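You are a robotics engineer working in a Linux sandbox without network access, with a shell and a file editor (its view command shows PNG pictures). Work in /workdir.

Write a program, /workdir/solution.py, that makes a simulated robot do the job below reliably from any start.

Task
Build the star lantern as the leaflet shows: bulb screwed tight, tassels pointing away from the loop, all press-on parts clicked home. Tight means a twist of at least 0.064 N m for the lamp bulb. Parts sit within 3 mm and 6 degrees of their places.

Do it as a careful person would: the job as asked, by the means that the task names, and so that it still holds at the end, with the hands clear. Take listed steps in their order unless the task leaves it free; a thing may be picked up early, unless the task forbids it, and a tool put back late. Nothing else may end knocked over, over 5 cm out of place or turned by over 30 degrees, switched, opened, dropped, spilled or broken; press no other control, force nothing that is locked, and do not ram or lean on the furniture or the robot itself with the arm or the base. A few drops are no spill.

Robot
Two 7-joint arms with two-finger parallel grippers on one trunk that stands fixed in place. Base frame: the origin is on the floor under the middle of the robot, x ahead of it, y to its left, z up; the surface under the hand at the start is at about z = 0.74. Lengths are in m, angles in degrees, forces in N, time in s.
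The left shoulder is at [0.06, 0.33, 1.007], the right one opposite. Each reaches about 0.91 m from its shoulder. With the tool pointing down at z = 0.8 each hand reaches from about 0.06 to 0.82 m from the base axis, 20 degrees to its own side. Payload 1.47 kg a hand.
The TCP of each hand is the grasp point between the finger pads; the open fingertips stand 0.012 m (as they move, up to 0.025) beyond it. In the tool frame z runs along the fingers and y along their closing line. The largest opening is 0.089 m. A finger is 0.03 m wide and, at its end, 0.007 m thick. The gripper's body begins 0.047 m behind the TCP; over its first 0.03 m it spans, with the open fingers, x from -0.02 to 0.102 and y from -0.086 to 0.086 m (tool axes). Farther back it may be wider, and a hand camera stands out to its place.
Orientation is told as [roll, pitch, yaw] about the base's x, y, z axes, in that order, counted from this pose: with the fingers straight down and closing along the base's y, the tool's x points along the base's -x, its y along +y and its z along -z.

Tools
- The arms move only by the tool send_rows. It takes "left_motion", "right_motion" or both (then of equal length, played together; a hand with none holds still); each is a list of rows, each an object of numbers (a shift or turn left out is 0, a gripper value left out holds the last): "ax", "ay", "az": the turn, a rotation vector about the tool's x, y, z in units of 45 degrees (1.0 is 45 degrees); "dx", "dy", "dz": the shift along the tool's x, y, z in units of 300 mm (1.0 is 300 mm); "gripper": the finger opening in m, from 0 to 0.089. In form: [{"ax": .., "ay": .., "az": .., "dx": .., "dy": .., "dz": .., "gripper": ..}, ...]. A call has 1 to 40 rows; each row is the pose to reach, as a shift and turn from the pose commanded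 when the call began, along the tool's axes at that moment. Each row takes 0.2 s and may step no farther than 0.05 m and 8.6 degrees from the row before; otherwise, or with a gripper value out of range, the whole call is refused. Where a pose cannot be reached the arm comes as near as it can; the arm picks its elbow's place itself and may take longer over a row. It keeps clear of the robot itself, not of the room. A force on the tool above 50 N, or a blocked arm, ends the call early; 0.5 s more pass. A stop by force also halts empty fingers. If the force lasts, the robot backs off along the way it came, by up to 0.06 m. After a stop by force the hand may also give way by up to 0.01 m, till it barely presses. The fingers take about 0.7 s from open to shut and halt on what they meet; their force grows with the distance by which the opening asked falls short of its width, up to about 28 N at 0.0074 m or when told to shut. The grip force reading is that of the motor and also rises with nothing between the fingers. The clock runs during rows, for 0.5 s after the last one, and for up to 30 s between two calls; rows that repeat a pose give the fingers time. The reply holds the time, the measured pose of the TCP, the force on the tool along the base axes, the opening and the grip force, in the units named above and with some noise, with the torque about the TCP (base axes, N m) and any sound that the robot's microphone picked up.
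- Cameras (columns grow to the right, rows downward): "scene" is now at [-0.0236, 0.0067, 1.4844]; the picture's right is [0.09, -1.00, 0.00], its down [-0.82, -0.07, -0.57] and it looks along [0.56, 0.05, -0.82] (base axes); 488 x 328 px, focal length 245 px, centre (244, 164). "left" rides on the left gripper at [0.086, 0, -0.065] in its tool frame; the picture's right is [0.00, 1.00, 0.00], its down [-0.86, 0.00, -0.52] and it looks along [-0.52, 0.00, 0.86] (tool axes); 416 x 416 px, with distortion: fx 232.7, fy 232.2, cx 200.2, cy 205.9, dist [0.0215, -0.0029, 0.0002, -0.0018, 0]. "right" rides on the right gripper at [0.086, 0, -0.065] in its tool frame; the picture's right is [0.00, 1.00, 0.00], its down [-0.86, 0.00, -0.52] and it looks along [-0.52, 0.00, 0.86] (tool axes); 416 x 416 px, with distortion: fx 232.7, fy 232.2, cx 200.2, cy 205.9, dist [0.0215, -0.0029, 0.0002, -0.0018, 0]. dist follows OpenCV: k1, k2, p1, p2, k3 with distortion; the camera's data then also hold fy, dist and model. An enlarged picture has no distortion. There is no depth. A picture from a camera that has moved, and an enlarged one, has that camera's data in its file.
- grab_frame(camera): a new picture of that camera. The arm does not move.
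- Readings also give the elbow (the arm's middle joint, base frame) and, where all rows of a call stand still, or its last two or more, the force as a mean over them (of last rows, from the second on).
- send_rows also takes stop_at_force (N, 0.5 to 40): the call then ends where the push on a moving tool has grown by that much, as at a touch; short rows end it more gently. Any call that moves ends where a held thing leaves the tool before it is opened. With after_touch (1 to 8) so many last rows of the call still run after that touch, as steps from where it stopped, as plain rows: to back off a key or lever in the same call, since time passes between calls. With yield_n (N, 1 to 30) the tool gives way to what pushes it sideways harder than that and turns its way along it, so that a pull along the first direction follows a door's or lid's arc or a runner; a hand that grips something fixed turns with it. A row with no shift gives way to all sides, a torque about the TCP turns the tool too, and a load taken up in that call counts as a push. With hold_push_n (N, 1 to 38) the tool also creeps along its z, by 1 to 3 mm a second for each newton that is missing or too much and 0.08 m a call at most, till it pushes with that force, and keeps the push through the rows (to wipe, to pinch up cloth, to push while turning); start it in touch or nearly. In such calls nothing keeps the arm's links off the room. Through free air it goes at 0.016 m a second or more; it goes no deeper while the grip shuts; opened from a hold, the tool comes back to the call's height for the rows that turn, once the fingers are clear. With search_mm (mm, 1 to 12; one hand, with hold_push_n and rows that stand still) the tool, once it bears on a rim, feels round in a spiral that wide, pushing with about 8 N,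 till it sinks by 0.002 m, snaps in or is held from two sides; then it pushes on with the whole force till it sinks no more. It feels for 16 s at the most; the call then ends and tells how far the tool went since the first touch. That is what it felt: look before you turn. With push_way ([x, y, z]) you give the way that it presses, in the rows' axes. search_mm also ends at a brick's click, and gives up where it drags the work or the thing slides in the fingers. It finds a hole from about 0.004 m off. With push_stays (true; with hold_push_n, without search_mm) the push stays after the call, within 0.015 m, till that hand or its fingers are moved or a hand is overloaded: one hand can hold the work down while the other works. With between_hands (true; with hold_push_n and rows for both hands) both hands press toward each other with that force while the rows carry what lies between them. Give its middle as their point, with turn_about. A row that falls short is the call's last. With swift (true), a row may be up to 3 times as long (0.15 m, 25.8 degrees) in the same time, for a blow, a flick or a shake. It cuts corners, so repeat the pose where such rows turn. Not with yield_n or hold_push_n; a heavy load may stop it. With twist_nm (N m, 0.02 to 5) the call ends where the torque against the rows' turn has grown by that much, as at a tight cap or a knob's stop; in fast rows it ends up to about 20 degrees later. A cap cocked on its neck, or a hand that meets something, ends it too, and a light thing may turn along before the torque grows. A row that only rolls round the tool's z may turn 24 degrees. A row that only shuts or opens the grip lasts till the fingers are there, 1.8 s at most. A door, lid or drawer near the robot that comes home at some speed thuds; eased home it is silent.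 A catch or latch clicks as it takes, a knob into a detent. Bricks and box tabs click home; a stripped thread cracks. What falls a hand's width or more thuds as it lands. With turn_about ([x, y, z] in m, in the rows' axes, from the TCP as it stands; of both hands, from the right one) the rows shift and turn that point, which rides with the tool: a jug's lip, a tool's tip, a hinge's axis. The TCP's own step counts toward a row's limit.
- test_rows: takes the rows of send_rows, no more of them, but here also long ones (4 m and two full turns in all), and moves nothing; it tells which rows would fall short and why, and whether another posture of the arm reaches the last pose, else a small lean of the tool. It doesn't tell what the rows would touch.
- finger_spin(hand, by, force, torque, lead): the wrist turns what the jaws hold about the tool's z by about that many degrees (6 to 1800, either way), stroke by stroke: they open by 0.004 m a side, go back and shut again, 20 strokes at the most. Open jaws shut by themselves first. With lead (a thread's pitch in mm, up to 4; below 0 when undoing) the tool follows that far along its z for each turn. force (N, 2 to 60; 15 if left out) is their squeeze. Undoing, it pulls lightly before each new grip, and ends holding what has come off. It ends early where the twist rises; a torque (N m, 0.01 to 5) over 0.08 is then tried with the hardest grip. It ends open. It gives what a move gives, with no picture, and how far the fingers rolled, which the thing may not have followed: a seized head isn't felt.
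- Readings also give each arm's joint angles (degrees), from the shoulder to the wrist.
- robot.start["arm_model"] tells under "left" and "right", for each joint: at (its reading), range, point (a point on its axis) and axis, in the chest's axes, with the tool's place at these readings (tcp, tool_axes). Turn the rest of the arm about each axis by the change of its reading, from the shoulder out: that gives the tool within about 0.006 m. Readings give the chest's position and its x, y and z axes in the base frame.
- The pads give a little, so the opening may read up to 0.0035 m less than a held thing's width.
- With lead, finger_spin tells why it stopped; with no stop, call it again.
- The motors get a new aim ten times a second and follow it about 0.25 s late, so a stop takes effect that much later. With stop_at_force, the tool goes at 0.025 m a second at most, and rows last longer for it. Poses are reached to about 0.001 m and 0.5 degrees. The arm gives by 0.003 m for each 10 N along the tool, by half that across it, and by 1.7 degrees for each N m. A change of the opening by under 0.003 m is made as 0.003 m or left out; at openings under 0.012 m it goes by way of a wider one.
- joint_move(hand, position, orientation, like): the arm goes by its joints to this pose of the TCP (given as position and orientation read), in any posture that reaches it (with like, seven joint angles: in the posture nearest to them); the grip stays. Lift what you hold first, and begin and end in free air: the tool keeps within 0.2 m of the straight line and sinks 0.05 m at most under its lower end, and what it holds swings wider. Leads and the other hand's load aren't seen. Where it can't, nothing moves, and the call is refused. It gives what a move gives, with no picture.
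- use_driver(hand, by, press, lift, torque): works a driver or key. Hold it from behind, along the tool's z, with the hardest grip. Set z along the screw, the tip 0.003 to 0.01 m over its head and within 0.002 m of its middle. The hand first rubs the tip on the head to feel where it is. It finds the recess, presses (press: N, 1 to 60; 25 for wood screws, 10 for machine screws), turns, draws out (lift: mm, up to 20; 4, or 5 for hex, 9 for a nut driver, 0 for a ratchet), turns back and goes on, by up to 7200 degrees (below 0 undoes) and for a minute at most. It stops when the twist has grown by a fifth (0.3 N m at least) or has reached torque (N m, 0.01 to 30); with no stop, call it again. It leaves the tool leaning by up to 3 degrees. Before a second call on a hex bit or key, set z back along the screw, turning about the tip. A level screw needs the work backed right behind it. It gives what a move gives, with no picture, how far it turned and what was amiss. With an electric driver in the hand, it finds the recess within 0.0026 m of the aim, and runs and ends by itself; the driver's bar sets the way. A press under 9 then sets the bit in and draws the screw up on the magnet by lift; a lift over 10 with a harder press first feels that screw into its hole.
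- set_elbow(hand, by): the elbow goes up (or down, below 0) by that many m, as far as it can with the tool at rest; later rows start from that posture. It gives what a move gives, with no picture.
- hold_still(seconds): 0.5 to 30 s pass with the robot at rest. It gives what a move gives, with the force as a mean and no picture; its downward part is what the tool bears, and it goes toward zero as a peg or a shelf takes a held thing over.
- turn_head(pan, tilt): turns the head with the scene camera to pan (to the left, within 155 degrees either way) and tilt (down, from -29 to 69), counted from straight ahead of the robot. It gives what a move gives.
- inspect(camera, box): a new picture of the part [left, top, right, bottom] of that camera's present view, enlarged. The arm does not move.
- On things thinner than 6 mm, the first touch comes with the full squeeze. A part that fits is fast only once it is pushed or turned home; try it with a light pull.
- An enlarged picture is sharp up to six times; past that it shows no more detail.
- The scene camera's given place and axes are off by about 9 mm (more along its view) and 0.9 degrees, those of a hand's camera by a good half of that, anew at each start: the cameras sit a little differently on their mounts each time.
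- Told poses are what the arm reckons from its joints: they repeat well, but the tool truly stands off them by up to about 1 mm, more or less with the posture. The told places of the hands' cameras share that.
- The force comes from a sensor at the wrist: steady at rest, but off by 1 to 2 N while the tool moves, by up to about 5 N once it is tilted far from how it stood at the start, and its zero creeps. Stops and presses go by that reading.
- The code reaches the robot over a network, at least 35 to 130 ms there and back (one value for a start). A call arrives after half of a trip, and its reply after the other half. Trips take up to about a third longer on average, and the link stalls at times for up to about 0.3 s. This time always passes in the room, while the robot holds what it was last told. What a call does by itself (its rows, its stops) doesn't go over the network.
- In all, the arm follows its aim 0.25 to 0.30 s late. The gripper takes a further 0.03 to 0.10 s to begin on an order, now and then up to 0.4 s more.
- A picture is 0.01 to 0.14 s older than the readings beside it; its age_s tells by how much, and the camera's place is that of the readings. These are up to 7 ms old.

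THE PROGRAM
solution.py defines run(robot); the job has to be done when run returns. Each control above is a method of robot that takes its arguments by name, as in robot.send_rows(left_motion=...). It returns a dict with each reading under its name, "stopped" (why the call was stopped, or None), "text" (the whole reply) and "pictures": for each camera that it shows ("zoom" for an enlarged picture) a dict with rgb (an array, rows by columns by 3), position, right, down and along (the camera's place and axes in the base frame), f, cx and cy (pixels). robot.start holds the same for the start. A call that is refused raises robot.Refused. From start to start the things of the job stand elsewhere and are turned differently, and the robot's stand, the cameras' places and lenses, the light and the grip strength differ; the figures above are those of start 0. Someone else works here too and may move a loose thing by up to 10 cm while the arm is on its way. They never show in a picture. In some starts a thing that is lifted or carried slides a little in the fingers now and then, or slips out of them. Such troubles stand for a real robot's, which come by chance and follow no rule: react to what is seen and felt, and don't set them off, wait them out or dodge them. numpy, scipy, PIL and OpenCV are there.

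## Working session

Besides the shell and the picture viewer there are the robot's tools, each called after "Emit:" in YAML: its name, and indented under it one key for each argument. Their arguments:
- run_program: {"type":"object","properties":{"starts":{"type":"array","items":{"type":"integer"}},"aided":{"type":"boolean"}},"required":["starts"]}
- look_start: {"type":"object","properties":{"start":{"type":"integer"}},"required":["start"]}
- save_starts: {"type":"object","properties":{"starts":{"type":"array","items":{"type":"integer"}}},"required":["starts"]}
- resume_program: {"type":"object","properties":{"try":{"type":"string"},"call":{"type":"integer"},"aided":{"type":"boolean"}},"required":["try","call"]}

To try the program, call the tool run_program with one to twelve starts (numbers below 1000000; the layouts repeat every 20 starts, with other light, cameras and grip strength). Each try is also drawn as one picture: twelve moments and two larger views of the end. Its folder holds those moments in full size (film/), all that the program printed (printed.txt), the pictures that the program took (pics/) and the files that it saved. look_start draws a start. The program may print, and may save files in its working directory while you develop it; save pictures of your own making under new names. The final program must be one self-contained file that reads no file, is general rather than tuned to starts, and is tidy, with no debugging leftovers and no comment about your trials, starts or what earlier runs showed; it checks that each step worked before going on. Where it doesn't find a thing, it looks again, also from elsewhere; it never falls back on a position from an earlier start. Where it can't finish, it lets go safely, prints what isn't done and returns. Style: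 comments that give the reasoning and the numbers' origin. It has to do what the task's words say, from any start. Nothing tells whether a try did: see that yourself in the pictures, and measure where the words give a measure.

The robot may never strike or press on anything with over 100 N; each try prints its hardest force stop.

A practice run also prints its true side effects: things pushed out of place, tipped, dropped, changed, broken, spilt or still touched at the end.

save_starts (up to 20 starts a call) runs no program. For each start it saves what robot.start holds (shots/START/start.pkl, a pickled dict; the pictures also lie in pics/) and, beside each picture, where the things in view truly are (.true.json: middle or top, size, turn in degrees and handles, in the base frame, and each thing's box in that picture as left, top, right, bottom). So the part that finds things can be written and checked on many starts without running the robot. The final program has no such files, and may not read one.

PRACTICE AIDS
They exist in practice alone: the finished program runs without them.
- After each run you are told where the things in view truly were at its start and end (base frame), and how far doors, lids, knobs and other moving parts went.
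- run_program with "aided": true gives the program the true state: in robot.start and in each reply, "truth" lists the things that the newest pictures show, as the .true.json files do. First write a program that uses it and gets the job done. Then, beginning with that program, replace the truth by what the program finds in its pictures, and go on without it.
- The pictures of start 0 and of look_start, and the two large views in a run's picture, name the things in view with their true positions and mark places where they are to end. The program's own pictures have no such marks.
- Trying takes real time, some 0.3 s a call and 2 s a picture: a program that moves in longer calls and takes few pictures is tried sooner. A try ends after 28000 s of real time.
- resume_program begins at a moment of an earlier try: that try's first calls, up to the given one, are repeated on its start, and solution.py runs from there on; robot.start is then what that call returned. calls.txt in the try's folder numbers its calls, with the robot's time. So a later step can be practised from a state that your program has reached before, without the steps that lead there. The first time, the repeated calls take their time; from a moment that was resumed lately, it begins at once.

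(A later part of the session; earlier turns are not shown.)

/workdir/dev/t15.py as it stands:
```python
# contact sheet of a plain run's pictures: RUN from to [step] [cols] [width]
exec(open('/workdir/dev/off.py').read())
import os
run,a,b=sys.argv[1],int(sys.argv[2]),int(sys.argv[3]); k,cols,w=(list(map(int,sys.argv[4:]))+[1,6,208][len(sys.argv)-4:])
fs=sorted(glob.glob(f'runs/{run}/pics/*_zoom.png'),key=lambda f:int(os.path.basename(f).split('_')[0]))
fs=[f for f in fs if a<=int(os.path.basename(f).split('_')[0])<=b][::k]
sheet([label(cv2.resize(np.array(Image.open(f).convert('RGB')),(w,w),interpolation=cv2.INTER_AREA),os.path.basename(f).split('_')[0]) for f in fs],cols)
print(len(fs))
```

View /workdir/runs/053_start241/film.png

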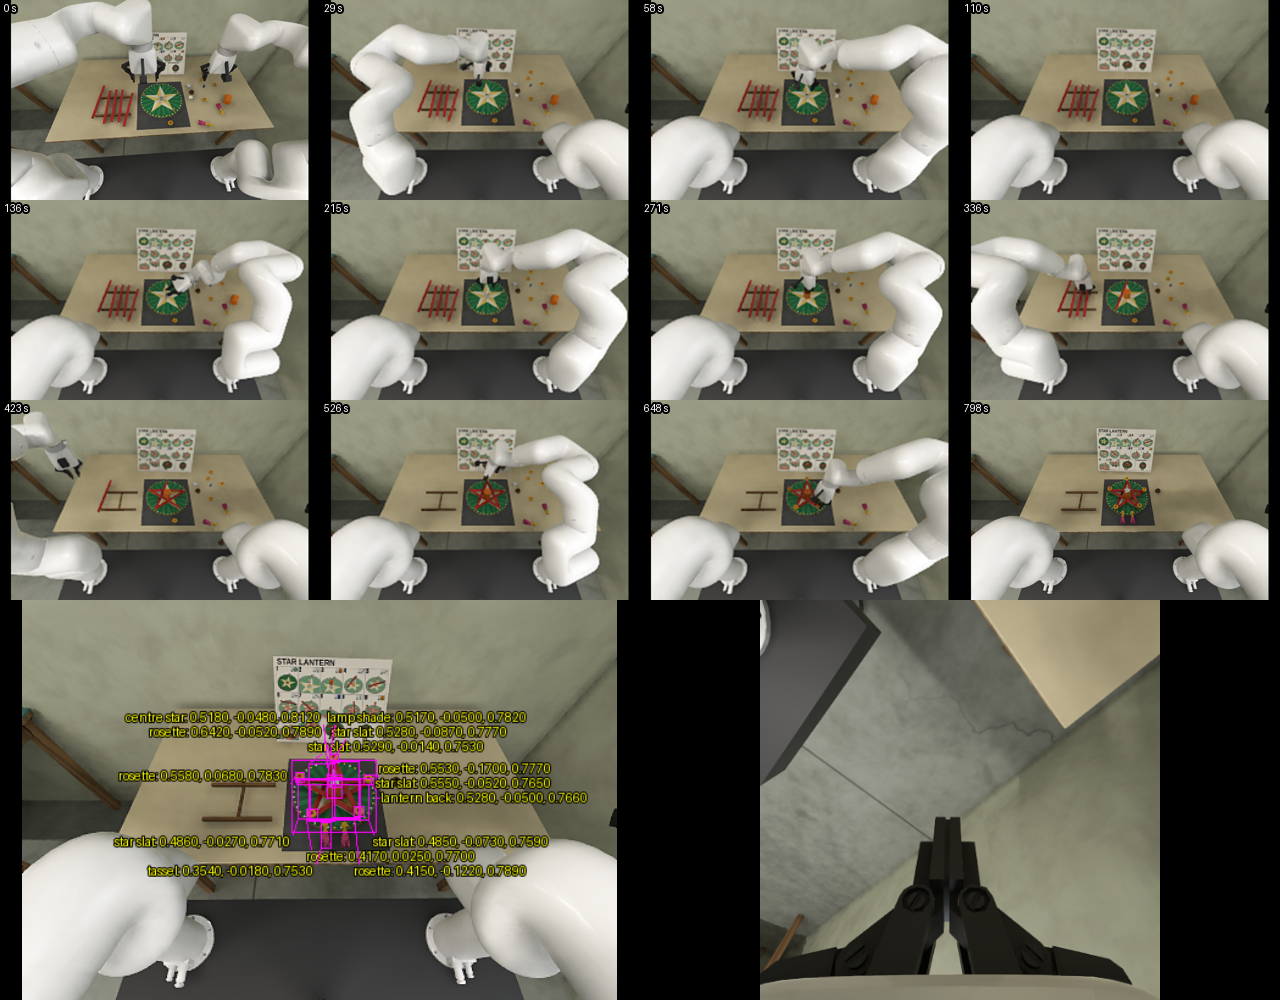

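View /workdir/runs/053_start245/film.png

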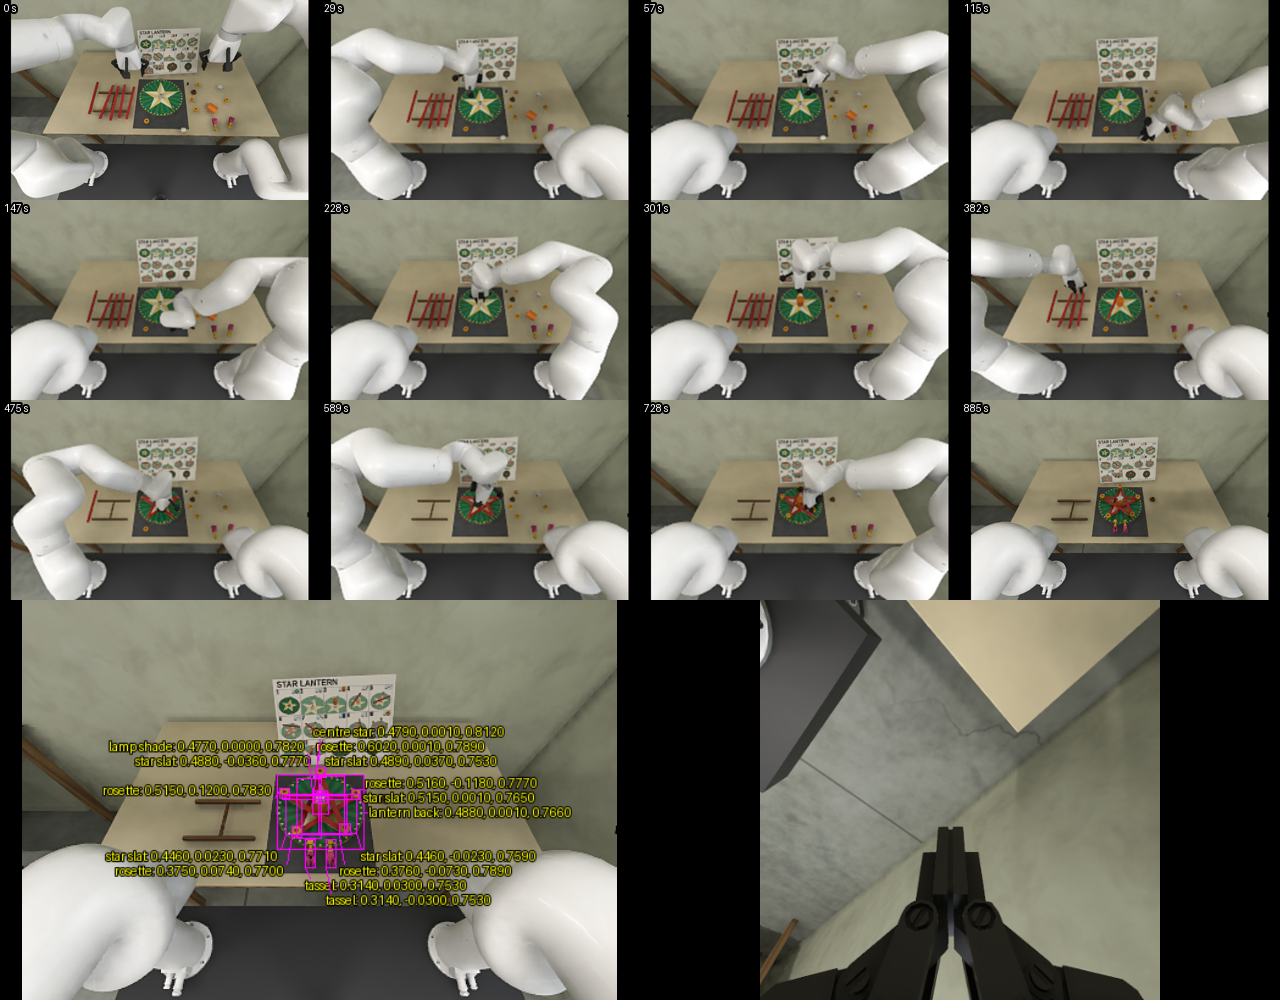

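Emit:
run_program:
  starts: [346,347,348,349,350]

```text
start 346: the program ran to its end; ended at 925 s after 495 calls; force stops 0; side effects: none; picture: runs/054_start346/film.png
truly, at the start (base frame, m): lantern back middle [0.529, 0.05, 0.766], turned -90.0 degrees; star slat middle [0.481, 0.25, 0.752], turned -4.0 degrees; star slat middle [0.488, 0.306, 0.757], turned 0.0 degrees; star slat middle [0.487, 0.365, 0.757], turned 0.0 degrees; star slat middle [0.484, 0.411, 0.757], turned -2.0 degrees; star slat middle [0.526, 0.452, 0.757], turned 2.0 degrees; spacer bead middle [0.427, -0.348, 0.749], turned -112.0 degrees; rosette middle [0.669, -0.208, 0.748], turned 28.0 degrees; rosette middle [0.318, 0.051, 0.75], turned 63.0 degrees; rosette middle [0.456, -0.249, 0.748], turned -43.0 degrees; rosette middle [0.509, -0.146, 0.748], turned -17.0 degrees; rosette middle [0.341, -0.081, 0.75], turned 12.0 degrees; lamp bulb middle [0.277, -0.033, 0.752], turned 68.0 degrees; lamp shade middle [0.572, -0.431, 0.764], turned -74.0 degrees; centre star middle [0.364, -0.437, 0.747], turned 151.0 degrees; tassel middle [0.363, -0.234, 0.749], turned -153.0 degrees
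truly, at the end (base frame, m): lantern back middle [0.528, 0.053, 0.766], turned -91.0 degrees; star slat middle [0.53, 0.089, 0.753], turned -19.0 degrees; star slat middle [0.485, 0.032, 0.759], turned -55.0 degrees; star slat middle [0.556, 0.053, 0.765], turned -91.0 degrees; star slat middle [0.487, 0.077, 0.771], turned -127.0 degrees; star slat middle [0.528, 0.017, 0.777], turned 17.0 degrees; rosette middle [0.558, 0.171, 0.783], turned 29.0 degrees; rosette middle [0.642, 0.051, 0.789], turned -2.0 degrees; rosette middle [0.414, -0.018, 0.789], turned -1.0 degrees; rosette middle [0.417, 0.129, 0.77], turned 0.0 degrees; rosette middle [0.553, -0.066, 0.777], turned -31.0 degrees; lamp shade middle [0.517, 0.053, 0.782], turned 164.0 degrees; centre star middle [0.519, 0.053, 0.812], turned -91.0 degrees; tassel middle [0.353, 0.026, 0.753], turned -90.0 degrees; tassel middle [0.355, 0.087, 0.753], turned -91.0 degrees
rosette 5: the rosette slipped out of the fingers
tassel 1: the tassel slipped out of the fingers
The lantern is built.

start 347: the program ran to its end; ended at 1943 s after 635 calls; force stops 0; side effects: none; picture: runs/054_start347/film.png
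truly, at the start (base frame, m): lantern back middle [0.579, 0.05, 0.766], turned -90.0 degrees; star slat middle [0.49, 0.272, 0.757], turned -4.0 degrees; star slat middle [0.533, 0.321, 0.757], turned 0.0 degrees; star slat middle [0.537, 0.365, 0.757], turned 0.0 degrees; star slat middle [0.567, 0.402, 0.757], turned 0.0 degrees; star slat middle [0.614, 0.5, 0.743], turned -22.0 degrees; spacer bead middle [0.587, -0.215, 0.749], turned 45.0 degrees; rosette middle [0.483, -0.17, 0.748], turned 15.0 degrees; rosette middle [0.6, -0.427, 0.748], turned -160.0 degrees; rosette middle [0.44, -0.266, 0.748], turned -161.0 degrees; rosette middle [0.767, -0.196, 0.748], turned 108.0 degrees; rosette middle [0.534, -0.268, 0.748], turned 69.0 degrees; lamp bulb middle [0.639, -0.294, 0.752], turned -37.0 degrees; lamp shade middle [0.781, -0.277, 0.764], turned 177.0 degrees; centre star middle [0.37, -0.202, 0.747], turned 116.0 degrees; tassel middle [0.434, -0.361, 0.749], turned -174.0 degrees
truly, at the end (base frame, m): lantern back middle [0.571, 0.055, 0.766], turned -89.0 degrees; star slat middle [0.572, 0.092, 0.753], turned -17.0 degrees; star slat middle [0.53, 0.032, 0.759], turned -53.0 degrees; star slat middle [0.599, 0.055, 0.765], turned 91.0 degrees; star slat middle [0.53, 0.077, 0.771], turned -125.0 degrees; star slat middle [0.614, 0.5, 0.743], turned -22.0 degrees; spacer bead middle [0.686, 0.057, 0.765], turned 106.0 degrees; rosette middle [0.483, -0.17, 0.748], turned 15.0 degrees; rosette middle [0.44, -0.266, 0.748], turned -161.0 degrees; rosette middle [0.767, -0.196, 0.748], turned 108.0 degrees; rosette middle [0.534, -0.268, 0.748], turned 69.0 degrees; lamp bulb middle [0.56, 0.055, 0.774], turned -83.0 degrees; lamp shade middle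 [0.56, 0.055, 0.782], turned -89.0 degrees; centre star middle [0.37, -0.202, 0.747], turned 116.0 degrees; tassel middle [0.434, -0.361, 0.749], turned -174.0 degrees; tassel middle [0.447, -0.489, 0.749], turned -85.0 degrees
bead: the bead is not seen in its place
bead: no bead was found
bead: no bead was found
bead: no bead was found
Not done: bead, slat 5, rosette 1, rosette 2, rosette 3, rosette 4, rosette 5, star, tassel 1, tassel 2

start 348: the program ran to its end; ended at 1105 s after 575 calls; force stops 0; side effects: none; picture: runs/054_start348/film.png
truly, at the start (base frame, m): lantern back middle [0.529, 0.05, 0.766], turned -90.0 degrees; star slat middle [0.585, 0.261, 0.755], turned -1.0 degrees; star slat middle [0.518, 0.302, 0.757], turned -3.0 degrees; star slat middle [0.487, 0.365, 0.757], turned 0.0 degrees; star slat middle [0.475, 0.408, 0.757], turned 3.0 degrees; star slat middle [0.529, 0.498, 0.743], turned -16.0 degrees; spacer bead middle [0.428, -0.189, 0.749], turned -55.0 degrees; rosette middle [0.327, -0.451, 0.748], turned -19.0 degrees; rosette middle [0.324, -0.051, 0.75], turned 110.0 degrees; rosette middle [0.382, -0.174, 0.748], turned -32.0 degrees; rosette middle [0.512, -0.296, 0.748], turned 125.0 degrees; rosette middle [0.689, -0.201, 0.748], turned 13.0 degrees; lamp bulb middle [0.711, -0.263, 0.752], turned 16.0 degrees; lamp shade middle [0.571, -0.445, 0.764], turned 32.0 degrees; centre star middle [0.493, -0.171, 0.747], turned 170.0 degrees; tassel middle [0.392, -0.338, 0.749], turned 165.0 degrees
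truly, at the end (base frame, m): lantern back middle [0.53, 0.051, 0.766], turned -90.0 degrees; star slat middle [0.531, 0.088, 0.753], turned -18.0 degrees; star slat middle [0.488, 0.029, 0.759], turned -54.0 degrees; star slat middle [0.557, 0.051, 0.765], turned -90.0 degrees; star slat middle [0.488, 0.075, 0.771], turned -126.0 degrees; star slat middle [0.53, 0.015, 0.777], turned -162.0 degrees; spacer bead middle [0.644, 0.05, 0.765], turned -144.0 degrees; rosette middle [0.417, -0.021, 0.789], turned -1.0 degrees; rosette middle [0.644, 0.05, 0.789], turned 0.0 degrees; rosette middle [0.418, 0.126, 0.77], turned 30.0 degrees; rosette middle [0.558, 0.17, 0.783], turned 60.0 degrees; rosette middle [0.556, -0.068, 0.777], turned 29.0 degrees; lamp bulb middle [0.519, 0.051, 0.774], turned -84.0 degrees; lamp shade middle [0.519, 0.051, 0.782], turned -90.0 degrees; centre star middle [0.519, 0.054, 0.812], turned -17.0 degrees; tassel middle [0.356, 0.082, 0.753], turned -90.0 degrees
slat 4: the slat slipped out of the fingers
star: the star slipped out of the fingers
star: the star has to be laid down anew first
tassel 2: the tassel slipped out of the fingers
The lantern is built.

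start 349: the program ran to its end; ended at 931 s after 503 calls; force stops 0; side effects: none; picture: runs/054_start349/film.png
truly, at the start (base frame, m): lantern back middle [0.629, -0.05, 0.766], turned -90.0 degrees; star slat middle [0.626, 0.154, 0.757], turned -3.0 degrees; star slat middle [0.574, 0.203, 0.757], turned 0.0 degrees; star slat middle [0.587, 0.265, 0.757], turned 0.0 degrees; star slat middle [0.591, 0.302, 0.757], turned 0.0 degrees; star slat middle [0.591, 0.397, 0.748], turned -5.0 degrees; spacer bead middle [0.572, -0.266, 0.749], turned -84.0 degrees; rosette middle [0.729, -0.548, 0.748], turned -11.0 degrees; rosette middle [0.628, -0.576, 0.748], turned -85.0 degrees; rosette middle [0.514, -0.263, 0.748], turned 48.0 degrees; rosette middle [0.594, -0.366, 0.748], turned 138.0 degrees; rosette middle [0.789, -0.257, 0.748], turned 57.0 degrees; lamp bulb middle [0.442, -0.102, 0.754], turned 49.0 degrees; lamp shade middle [0.451, -0.358, 0.764], turned 31.0 degrees; centre star middle [0.788, -0.342, 0.747], turned -172.0 degrees; tassel middle [0.418, -0.212, 0.751], turned 132.0 degrees
truly, at the end (base frame, m): lantern back middle [0.63, -0.049, 0.766], turned -90.0 degrees; star slat middle [0.631, -0.013, 0.753], turned 161.0 degrees; star slat middle [0.588, -0.071, 0.759], turned 126.0 degrees; star slat middle [0.657, -0.05, 0.765], turned 90.0 degrees; star slat middle [0.588, -0.027, 0.771], turned -126.0 degrees; star slat middle [0.63, -0.086, 0.777], turned -163.0 degrees; spacer bead middle [0.743, -0.05, 0.765], turned 4.0 degrees; rosette middle [0.658, 0.069, 0.783], turned 29.0 degrees; rosette middle [0.517, -0.122, 0.789], turned -61.0 degrees; rosette middle [0.744, -0.05, 0.789], turned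 149.0 degrees; rosette middle [0.656, -0.168, 0.777], turned 149.0 degrees; rosette middle [0.518, 0.025, 0.77], turned 149.0 degrees; lamp bulb middle [0.619, -0.049, 0.774], turned 97.0 degrees; lamp shade middle [0.619, -0.049, 0.782], turned -90.0 degrees; centre star middle [0.619, -0.051, 0.812], turned -162.0 degrees; tassel middle [0.456, -0.017, 0.753], turned -91.0 degrees
slat 5: the slat has to be laid down anew first
The lantern is built.

start 350: the program ran to its end; ended at 843 s after 469 calls; force stops 0; side effects: none; picture: runs/054_start350/film.png
truly, at the start (base frame, m): lantern back middle [0.579, -0.05, 0.766], turned -90.0 degrees; star slat middle [0.537, 0.188, 0.757], turned 0.0 degrees; star slat middle [0.533, 0.221, 0.757], turned 0.0 degrees; star slat middle [0.537, 0.265, 0.757], turned 0.0 degrees; star slat middle [0.498, 0.316, 0.757], turned 2.0 degrees; star slat middle [0.527, 0.373, 0.757], turned 7.0 degrees; spacer bead middle [0.391, -0.086, 0.751], turned -119.0 degrees; rosette middle [0.503, -0.457, 0.748], turned 147.0 degrees; rosette middle [0.567, -0.308, 0.748], turned -139.0 degrees; rosette middle [0.451, -0.31, 0.748], turned -13.0 degrees; rosette middle [0.734, -0.268, 0.748], turned 135.0 degrees; rosette middle [0.639, -0.374, 0.748], turned -39.0 degrees; lamp bulb middle [0.385, -0.273, 0.752], turned 105.0 degrees; lamp shade middle [0.623, -0.469, 0.764], turned -3.0 degrees; centre star middle [0.37, -0.489, 0.747], turned -109.0 degrees; tassel middle [0.502, -0.382, 0.749], turned -88.0 degrees
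truly, at the end (base frame, m): lantern back middle [0.58, -0.049, 0.766], turned -90.0 degrees; star slat middle [0.581, -0.013, 0.753], turned -18.0 degrees; star slat middle [0.539, -0.072, 0.759], turned 126.0 degrees; star slat middle [0.608, -0.049, 0.765], turned 90.0 degrees; star slat middle [0.538, -0.027, 0.771], turned 54.0 degrees; star slat middle [0.581, -0.086, 0.777], turned -162.0 degrees; spacer bead middle [0.695, -0.05, 0.765], turned 137.0 degrees; rosette middle [0.468, -0.122, 0.789], turned -150.0 degrees; rosette middle [0.694, -0.05, 0.789], turned -30.0 degrees; rosette middle [0.608, -0.168, 0.777], turned 29.0 degrees; rosette middle [0.469, 0.025, 0.77], turned 150.0 degrees; rosette middle [0.609, 0.07, 0.783], turned -30.0 degrees; lamp shade middle [0.569, -0.049, 0.782], turned -89.0 degrees; centre star middle [0.572, -0.049, 0.812], turned -90.0 degrees; tassel middle [0.407, -0.019, 0.753], turned -89.0 degrees; tassel middle [0.406, -0.078, 0.753], turned -91.0 degrees
The lantern is built.
```

```bash
cd /workdir; ls runs/054_start347 ; ls runs/054_start347/pics | grep png | wc -l; awk 'NR>=225 && NR<=330' runs/054_start347/calls.txt | tr '\n' ';' | cut -c1-4000; echo; grep -n "^class \|    def \|^def " solution.py | sed -n '70,220p'
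```

```text
calls.txt
film
film.png
pics
printed.txt
solution.py
240
225 475.1 s inspect;226 475.2 s inspect;227 476.7 s send_rows;228 478.5 s send_rows;229 493.1 s send_rows;230 494.5 s send_rows;231 496.0 s send_rows;232 496.1 s inspect;233 499.6 s joint_move;234 501.4 s joint_move;235 503.8 s send_rows;236 507.0 s joint_move;237 510.3 s joint_move;238 510.4 s inspect;239 514.8 s joint_move;240 514.9 s inspect;241 518.6 s joint_move;242 518.8 s inspect;243 532.6 s joint_move;244 532.8 s inspect;245 532.9 s inspect;246 533.0 s inspect;247 534.9 s send_rows;248 541.2 s joint_move;249 541.3 s inspect;250 544.4 s joint_move;251 544.6 s inspect;252 547.7 s joint_move;253 547.8 s inspect;254 563.1 s joint_move;255 563.3 s inspect;256 566.6 s joint_move;257 566.7 s inspect;258 570.3 s joint_move;259 570.4 s inspect;260 583.2 s joint_move;261 585.0 s joint_move;262 590.4 s joint_move;263 590.5 s inspect;264 593.9 s joint_move;265 594.0 s inspect;266 597.4 s joint_move;267 597.5 s inspect;268 609.2 s joint_move;269 614.8 s joint_move;270 614.9 s inspect;271 618.3 s joint_move;272 618.4 s inspect;273 621.7 s joint_move;274 621.9 s inspect;275 634.5 s joint_move;276 637.0 s joint_move;277 641.6 s joint_move;278 643.3 s joint_move;279 643.5 s inspect;280 645.5 s joint_move;281 647.2 s joint_move;282 648.1 s joint_move;283 648.3 s inspect;284 652.2 s joint_move;285 652.3 s inspect;286 667.0 s joint_move;287 667.1 s inspect;288 670.2 s joint_move;289 670.3 s inspect;290 673.4 s joint_move;291 673.5 s inspect;292 688.8 s joint_move;293 688.9 s inspect;294 691.9 s joint_move;295 692.0 s inspect;296 695.1 s joint_move;297 695.2 s inspect;298 708.1 s joint_move;299 713.4 s joint_move;300 713.5 s inspect;301 716.4 s joint_move;302 716.5 s inspect;303 719.4 s joint_move;304 719.5 s inspect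;305 733.6 s joint_move;306 733.7 s inspect;307 736.8 s joint_move;308 736.9 s inspect;309 740.0 s joint_move;310 740.1 s inspect;311 754.6 s joint_move;312 754.8 s inspect;313 757.8 s joint_move;314 757.9 s inspect;315 761.0 s joint_move;316 761.1 s inspect;317 774.1 s joint_move;318 779.4 s joint_move;319 779.5 s inspect;320 782.5 s joint_move;321 782.6 s inspect;322 785.6 s joint_move;323 785.7 s inspect;324 800.1 s joint_move;325 800.2 s inspect;326 803.2 s joint_move;327 803.3 s inspect;328 806.2 s joint_move;329 806.4 s inspect;330 820.7 s joint_move;

550:    def misses(x):
579:def likeliest(fits):
584:def settle(views, shape, T, play, good):
590:    def framed(T):
593:    def attempt(U):  # a fit gains nothing by moving what does not match out of sight
612:def best_shift(chart, pattern):
619:def search_lantern(view, low, high, z):
629:def covered(view, pieces, grid, rim=2):
635:def likeness(view, shape, T, square):
649:def search_part(view, part, low, high, floor, wanted):
695:def search_space(views, charts, shape, low, high):
700:    def merit(points):
704:    def rated(places, axes):
738:class Chain:
741:    def __init__(self, model, chest):
749:    def forward(self, joints):
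762:    def inverse(self, T, joints):
775:    def strain(self, joints):
785:    def posture(self, *poses):
809:class Arm:
812:    def __init__(self, link, name):
823:    def read(self, reply):
837:    def lowest(self, T):
844:    def send(self, poses, gap=None, **options):
854:    def slide(self, T, step=0.02, **options):
875:    def swing(self, T, joints):
889:    def lower(self, T, force=4):
893:    def feel_for_hole(self):
898:    def rise(self, height):
903:    def set_gap(self, gap):
907:    def let_go(self):
911:    def bear_down(self, limit, idle):
928:    def look(self, points=None):
940:class Thing:
945:    def cloud(self):
949:    def middle(self):
953:def right_way_up(views, part, T):
955:    def hole_seen(T):
970:def locate(views, part, guesses, reach=4 * MM):
987:def turned_like(T, near):
992:def reconcile(sightings, height):
994:    def lantern(x):
997:    def misses(x):
1014:class Table:
1017:    def __init__(self, arms):
1027:    def assembly(self):
1030:    def obstacles(self, without=None):
1036:    def clearance(self, T, gap, points, held=None):
1051:    def track_lantern(self, view, guess=None, play=(2, 2, 1, 0.2, 0.2, 1)):
1053:        def fitted(U):
1065:    def find_lantern(self, view, play, levels=(0,)):
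1082:    def balance(self, view):
1088:    def on_lantern(self, points, margin=0.0):
1091:    def room(self, lantern, shapes, points):
1096:    def in_the_way(self, thing, step):
1100:    def roomier(self):
1105:        def moved(x, y, angle):
1125:    def find_leaflet(self, view):
1141:    def unexplained(self, view, grid):
1148:    def find_clutter(self, view, low, high):
1157:    def known(self, part):
1160:    def missing(self, part):
1164:    def gather(self, *areas):
1179:    def identify(self, view, thing):
1190:    def review(self, view, low, high):
1201:    def evidence(self, view, part):
1222:    def find_fallen(self, part, views, spot, reach, seat=None, hints=()):
1227:        def fitted(T, method, *arguments):
1254:    def in_place(self, step, T):
1270:class Plan:
1281:def grown(points, margin):
1285:def awkwardness(T):
1290:def attitudes(part, grip):
1301:def deepest(frame, width, floors):
1315:def grips(thing):
1331:def squeezed(points, x, tip):
1333:    def between(margin):
1347:def pinches(thing):
1367:class Job:
1368:    def __init__(self, robot):
1381:    def headroom(self, arm, T, points):
1386:    def way_is_clear(self, arm, postures, points, margin):
1406:    def ways(self, arm, T, joints):
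1421:    def travel(self, arm, T, joints):
1434:    def choose(self, arm, options, start=None):
1447:    def visit(self, arm, poses, costs=itertools.repeat(0)):
1456:    def park(self, arm):
1463:    def use(self, arm):
1466:    def go_handiest(self, options, gap):
1477:    def facing(self, arm, target, distance, yaw, tilt=0):
1482:    def face(self, arm, spot, sides, leans, views=()):
1493:    def scene_view(self, low, high):
1497:    def calibrate(self, arm):
1520:    def spot_lantern(self):
1534:    def prepare(self):
1557:    def survey(self):
1566:    def views_round(self, spot, reach):
1586:    def hunt(self, step, spot):
1602:    def find(self, step):
1620:    def see_lantern(self, view):
1633:    def room_cost(self, T, gap, points, held=None):
1637:    def hover(self, T, step):
1641:    def seatings(self, step, grip, width, points):
1647:    def plan(self, arm, thing, options, step):
1672:    def best_plan(self, step):
1691:    def lose_track(self, thing):
1696:    def holds_good(self, plan, before):
1703:    def approach(self, step):
1738:    def take(self, step):
1762:    def spots(self, part):
1764:        def beyond(arm, point):  # up to 0.6 m from its shoulder an arm can lean its hand every way
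1782:    def lay_down(self, arm):
1801:    def free_hands(self):
1811:    def measure_held(self, arm):
1826:    def take_aim(self, arm, step):
1843:    def go_over(self, arm, step):
1849:    def insert(self, arm, step):
1855:        def entered():
1875:    def straighten(self, arm, step):
1884:    def place(self, arm, step):
1898:    def check(self, arm, step):
1919:    def press(self, step, thing):
1938:    def drag(self, move):
1962:    def make_room(self):
1972:    def screw(self, step):
1974:        def grip(axes):  # the pads cover the globe's straight part when the fingertips are 29 mm above the seat
1998:    def seated(self, step, snapped):
2008:    def fit_part(self, step, snaps):
2034:    def withdraw(self):
2040:def persist(name, tries, action, *arguments):
2052:def run(robot):
```

View /workdir/runs/054_start347/film.png

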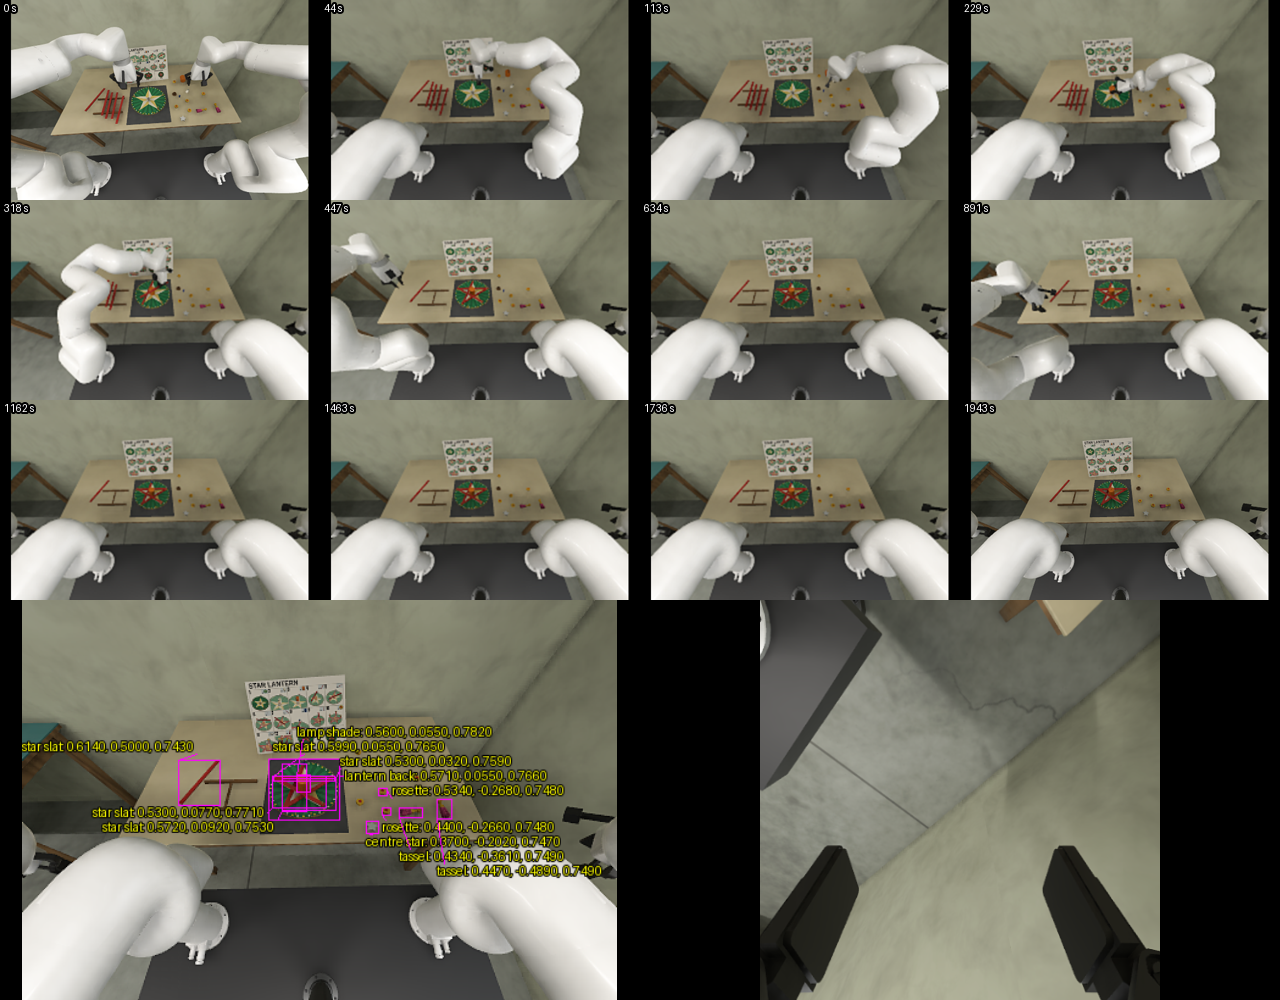

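```bash
cd /workdir && ls runs/054_start347/pics/*.png | xargs -n1 basename | sort -n | tr '\n' ' '; awk 'NR>=195 && NR<=232' runs/054_start347/calls.txt | tr '\n' ';'; python dev/t15.py 054_start347 222 285 1 6 210
```

```text
000_left.png 000_right.png 000_scene.png 001_zoom.png 002_zoom.png 003_zoom.png 008_zoom.png 009_zoom.png 010_zoom.png 014_zoom.png 016_zoom.png 019_zoom.png 021_zoom.png 024_zoom.png 030_zoom.png 032_zoom.png 035_zoom.png 037_zoom.png 040_zoom.png 044_zoom.png 045_zoom.png 046_zoom.png 047_zoom.png 051_zoom.png 054_zoom.png 065_zoom.png 066_zoom.png 072_zoom.png 078_zoom.png 086_zoom.png 092_zoom.png 095_zoom.png 105_zoom.png 106_zoom.png 118_zoom.png 144_zoom.png 147_zoom.png 154_zoom.png 161_zoom.png 164_zoom.png 167_zoom.png 174_zoom.png 179_zoom.png 186_zoom.png 189_zoom.png 192_zoom.png 202_zoom.png 207_zoom.png 214_zoom.png 217_zoom.png 220_zoom.png 229_zoom.png 236_zoom.png 242_zoom.png 245_zoom.png 251_zoom.png 252_zoom.png 258_zoom.png 259_zoom.png 265_zoom.png 272_zoom.png 274_zoom.png 276_zoom.png 279_zoom.png 280_zoom.png 281_zoom.png 284_zoom.png 286_zoom.png 288_zoom.png 291_zoom.png 293_zoom.png 295_zoom.png 299_zoom.png 302_zoom.png 304_zoom.png 307_zoom.png 309_zoom.png 311_zoom.png 317_zoom.png 321_zoom.png 323_zoom.png 325_zoom.png 328_zoom.png 330_zoom.png 332_zoom.png 334_zoom.png 336_zoom.png 340_zoom.png 342_zoom.png 344_zoom.png 346_zoom.png 348_zoom.png 350_zoom.png 353_zoom.png 355_zoom.png 357_zoom.png 360_zoom.png 362_zoom.png 364_zoom.png 367_zoom.png 369_zoom.png 371_zoom.png 373_zoom.png 375_zoom.png 377_zoom.png 381_zoom.png 383_zoom.png 385_zoom.png 387_zoom.png 389_zoom.png 391_zoom.png 395_zoom.png 397_zoom.png 399_zoom.png 402_zoom.png 404_zoom.png 406_zoom.png 408_zoom.png 411_zoom.png 413_zoom.png 417_zoom.png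 419_zoom.png 421_zoom.png 423_zoom.png 424_zoom.png 425_zoom.png 428_zoom.png 430_zoom.png 432_zoom.png 434_zoom.png 436_zoom.png 438_zoom.png 442_zoom.png 445_zoom.png 447_zoom.png 450_zoom.png 452_zoom.png 454_zoom.png 459_zoom.png 463_zoom.png 466_zoom.png 468_zoom.png 470_zoom.png 472_zoom.png 474_zoom.png 476_zoom.png 478_zoom.png 482_zoom.png 484_zoom.png 486_zoom.png 488_zoom.png 490_zoom.png 492_zoom.png 494_zoom.png 496_zoom.png 498_zoom.png 502_zoom.png 504_zoom.png 506_zoom.png 508_zoom.png 510_zoom.png 512_zoom.png 514_zoom.png 516_zoom.png 518_zoom.png 522_zoom.png 524_zoom.png 526_zoom.png 528_zoom.png 530_zoom.png 532_zoom.png 535_zoom.png 537_zoom.png 539_zoom.png 543_zoom.png 545_zoom.png 547_zoom.png 549_zoom.png 551_zoom.png 553_zoom.png 557_zoom.png 559_zoom.png 561_zoom.png 564_zoom.png 565_zoom.png 566_zoom.png 568_zoom.png 570_zoom.png 572_zoom.png 574_zoom.png 576_zoom.png 578_zoom.png 582_zoom.png 584_zoom.png 586_zoom.png 590_zoom.png 592_zoom.png 594_zoom.png 599_zoom.png 603_zoom.png 605_zoom.png 607_zoom.png 609_zoom.png 611_zoom.png 614_zoom.png 616_zoom.png 618_zoom.png 621_zoom.png 623_zoom.png 625_zoom.png 627_zoom.png 629_zoom.png 631_zoom.png 633_zoom.png 635_zoom.png 637_zoom.png 641_zoom.png 643_zoom.png 645_zoom.png 647_zoom.png 649_zoom.png 651_zoom.png 653_zoom.png 655_zoom.png 657_zoom.png 660_zoom.png 662_zoom.png 664_zoom.png 667_zoom.png 669_zoom.png 671_zoom.png 674_zoom.png 676_zoom.png 678_zoom.png 681_zoom.png 683_zoom.png 685_zoom.png 687_zoom.png 689_zoom.png 691_zoom.png 195 404.1 s send_rows;196 406.0 s joint_move;197 408.5 s joint_move;198 409.4 s joint_move;199 409.5 s inspect;200 412.0 s send_rows;201 416.1 s send_rows;202 417.1 s send_rows;203 418.6 s send_rows;204 421.5 s joint_move;205 421.6 s inspect;206 447.1 s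 joint_move;207 449.7 s joint_move;208 451.5 s send_rows;209 455.0 s joint_move;210 455.1 s inspect;211 457.4 s send_rows;212 458.9 s send_rows;213 459.0 s inspect;214 460.1 s send_rows;215 463.5 s send_rows;216 464.5 s send_rows;217 465.9 s send_rows;218 468.9 s joint_move;219 469.0 s inspect;220 469.2 s inspect;221 470.7 s send_rows;222 472.3 s send_rows;223 473.7 s send_rows;224 474.9 s joint_move;225 475.1 s inspect;226 475.2 s inspect;227 476.7 s send_rows;228 478.5 s send_rows;229 493.1 s send_rows;230 494.5 s send_rows;231 496.0 s send_rows;232 496.1 s inspect;16
```

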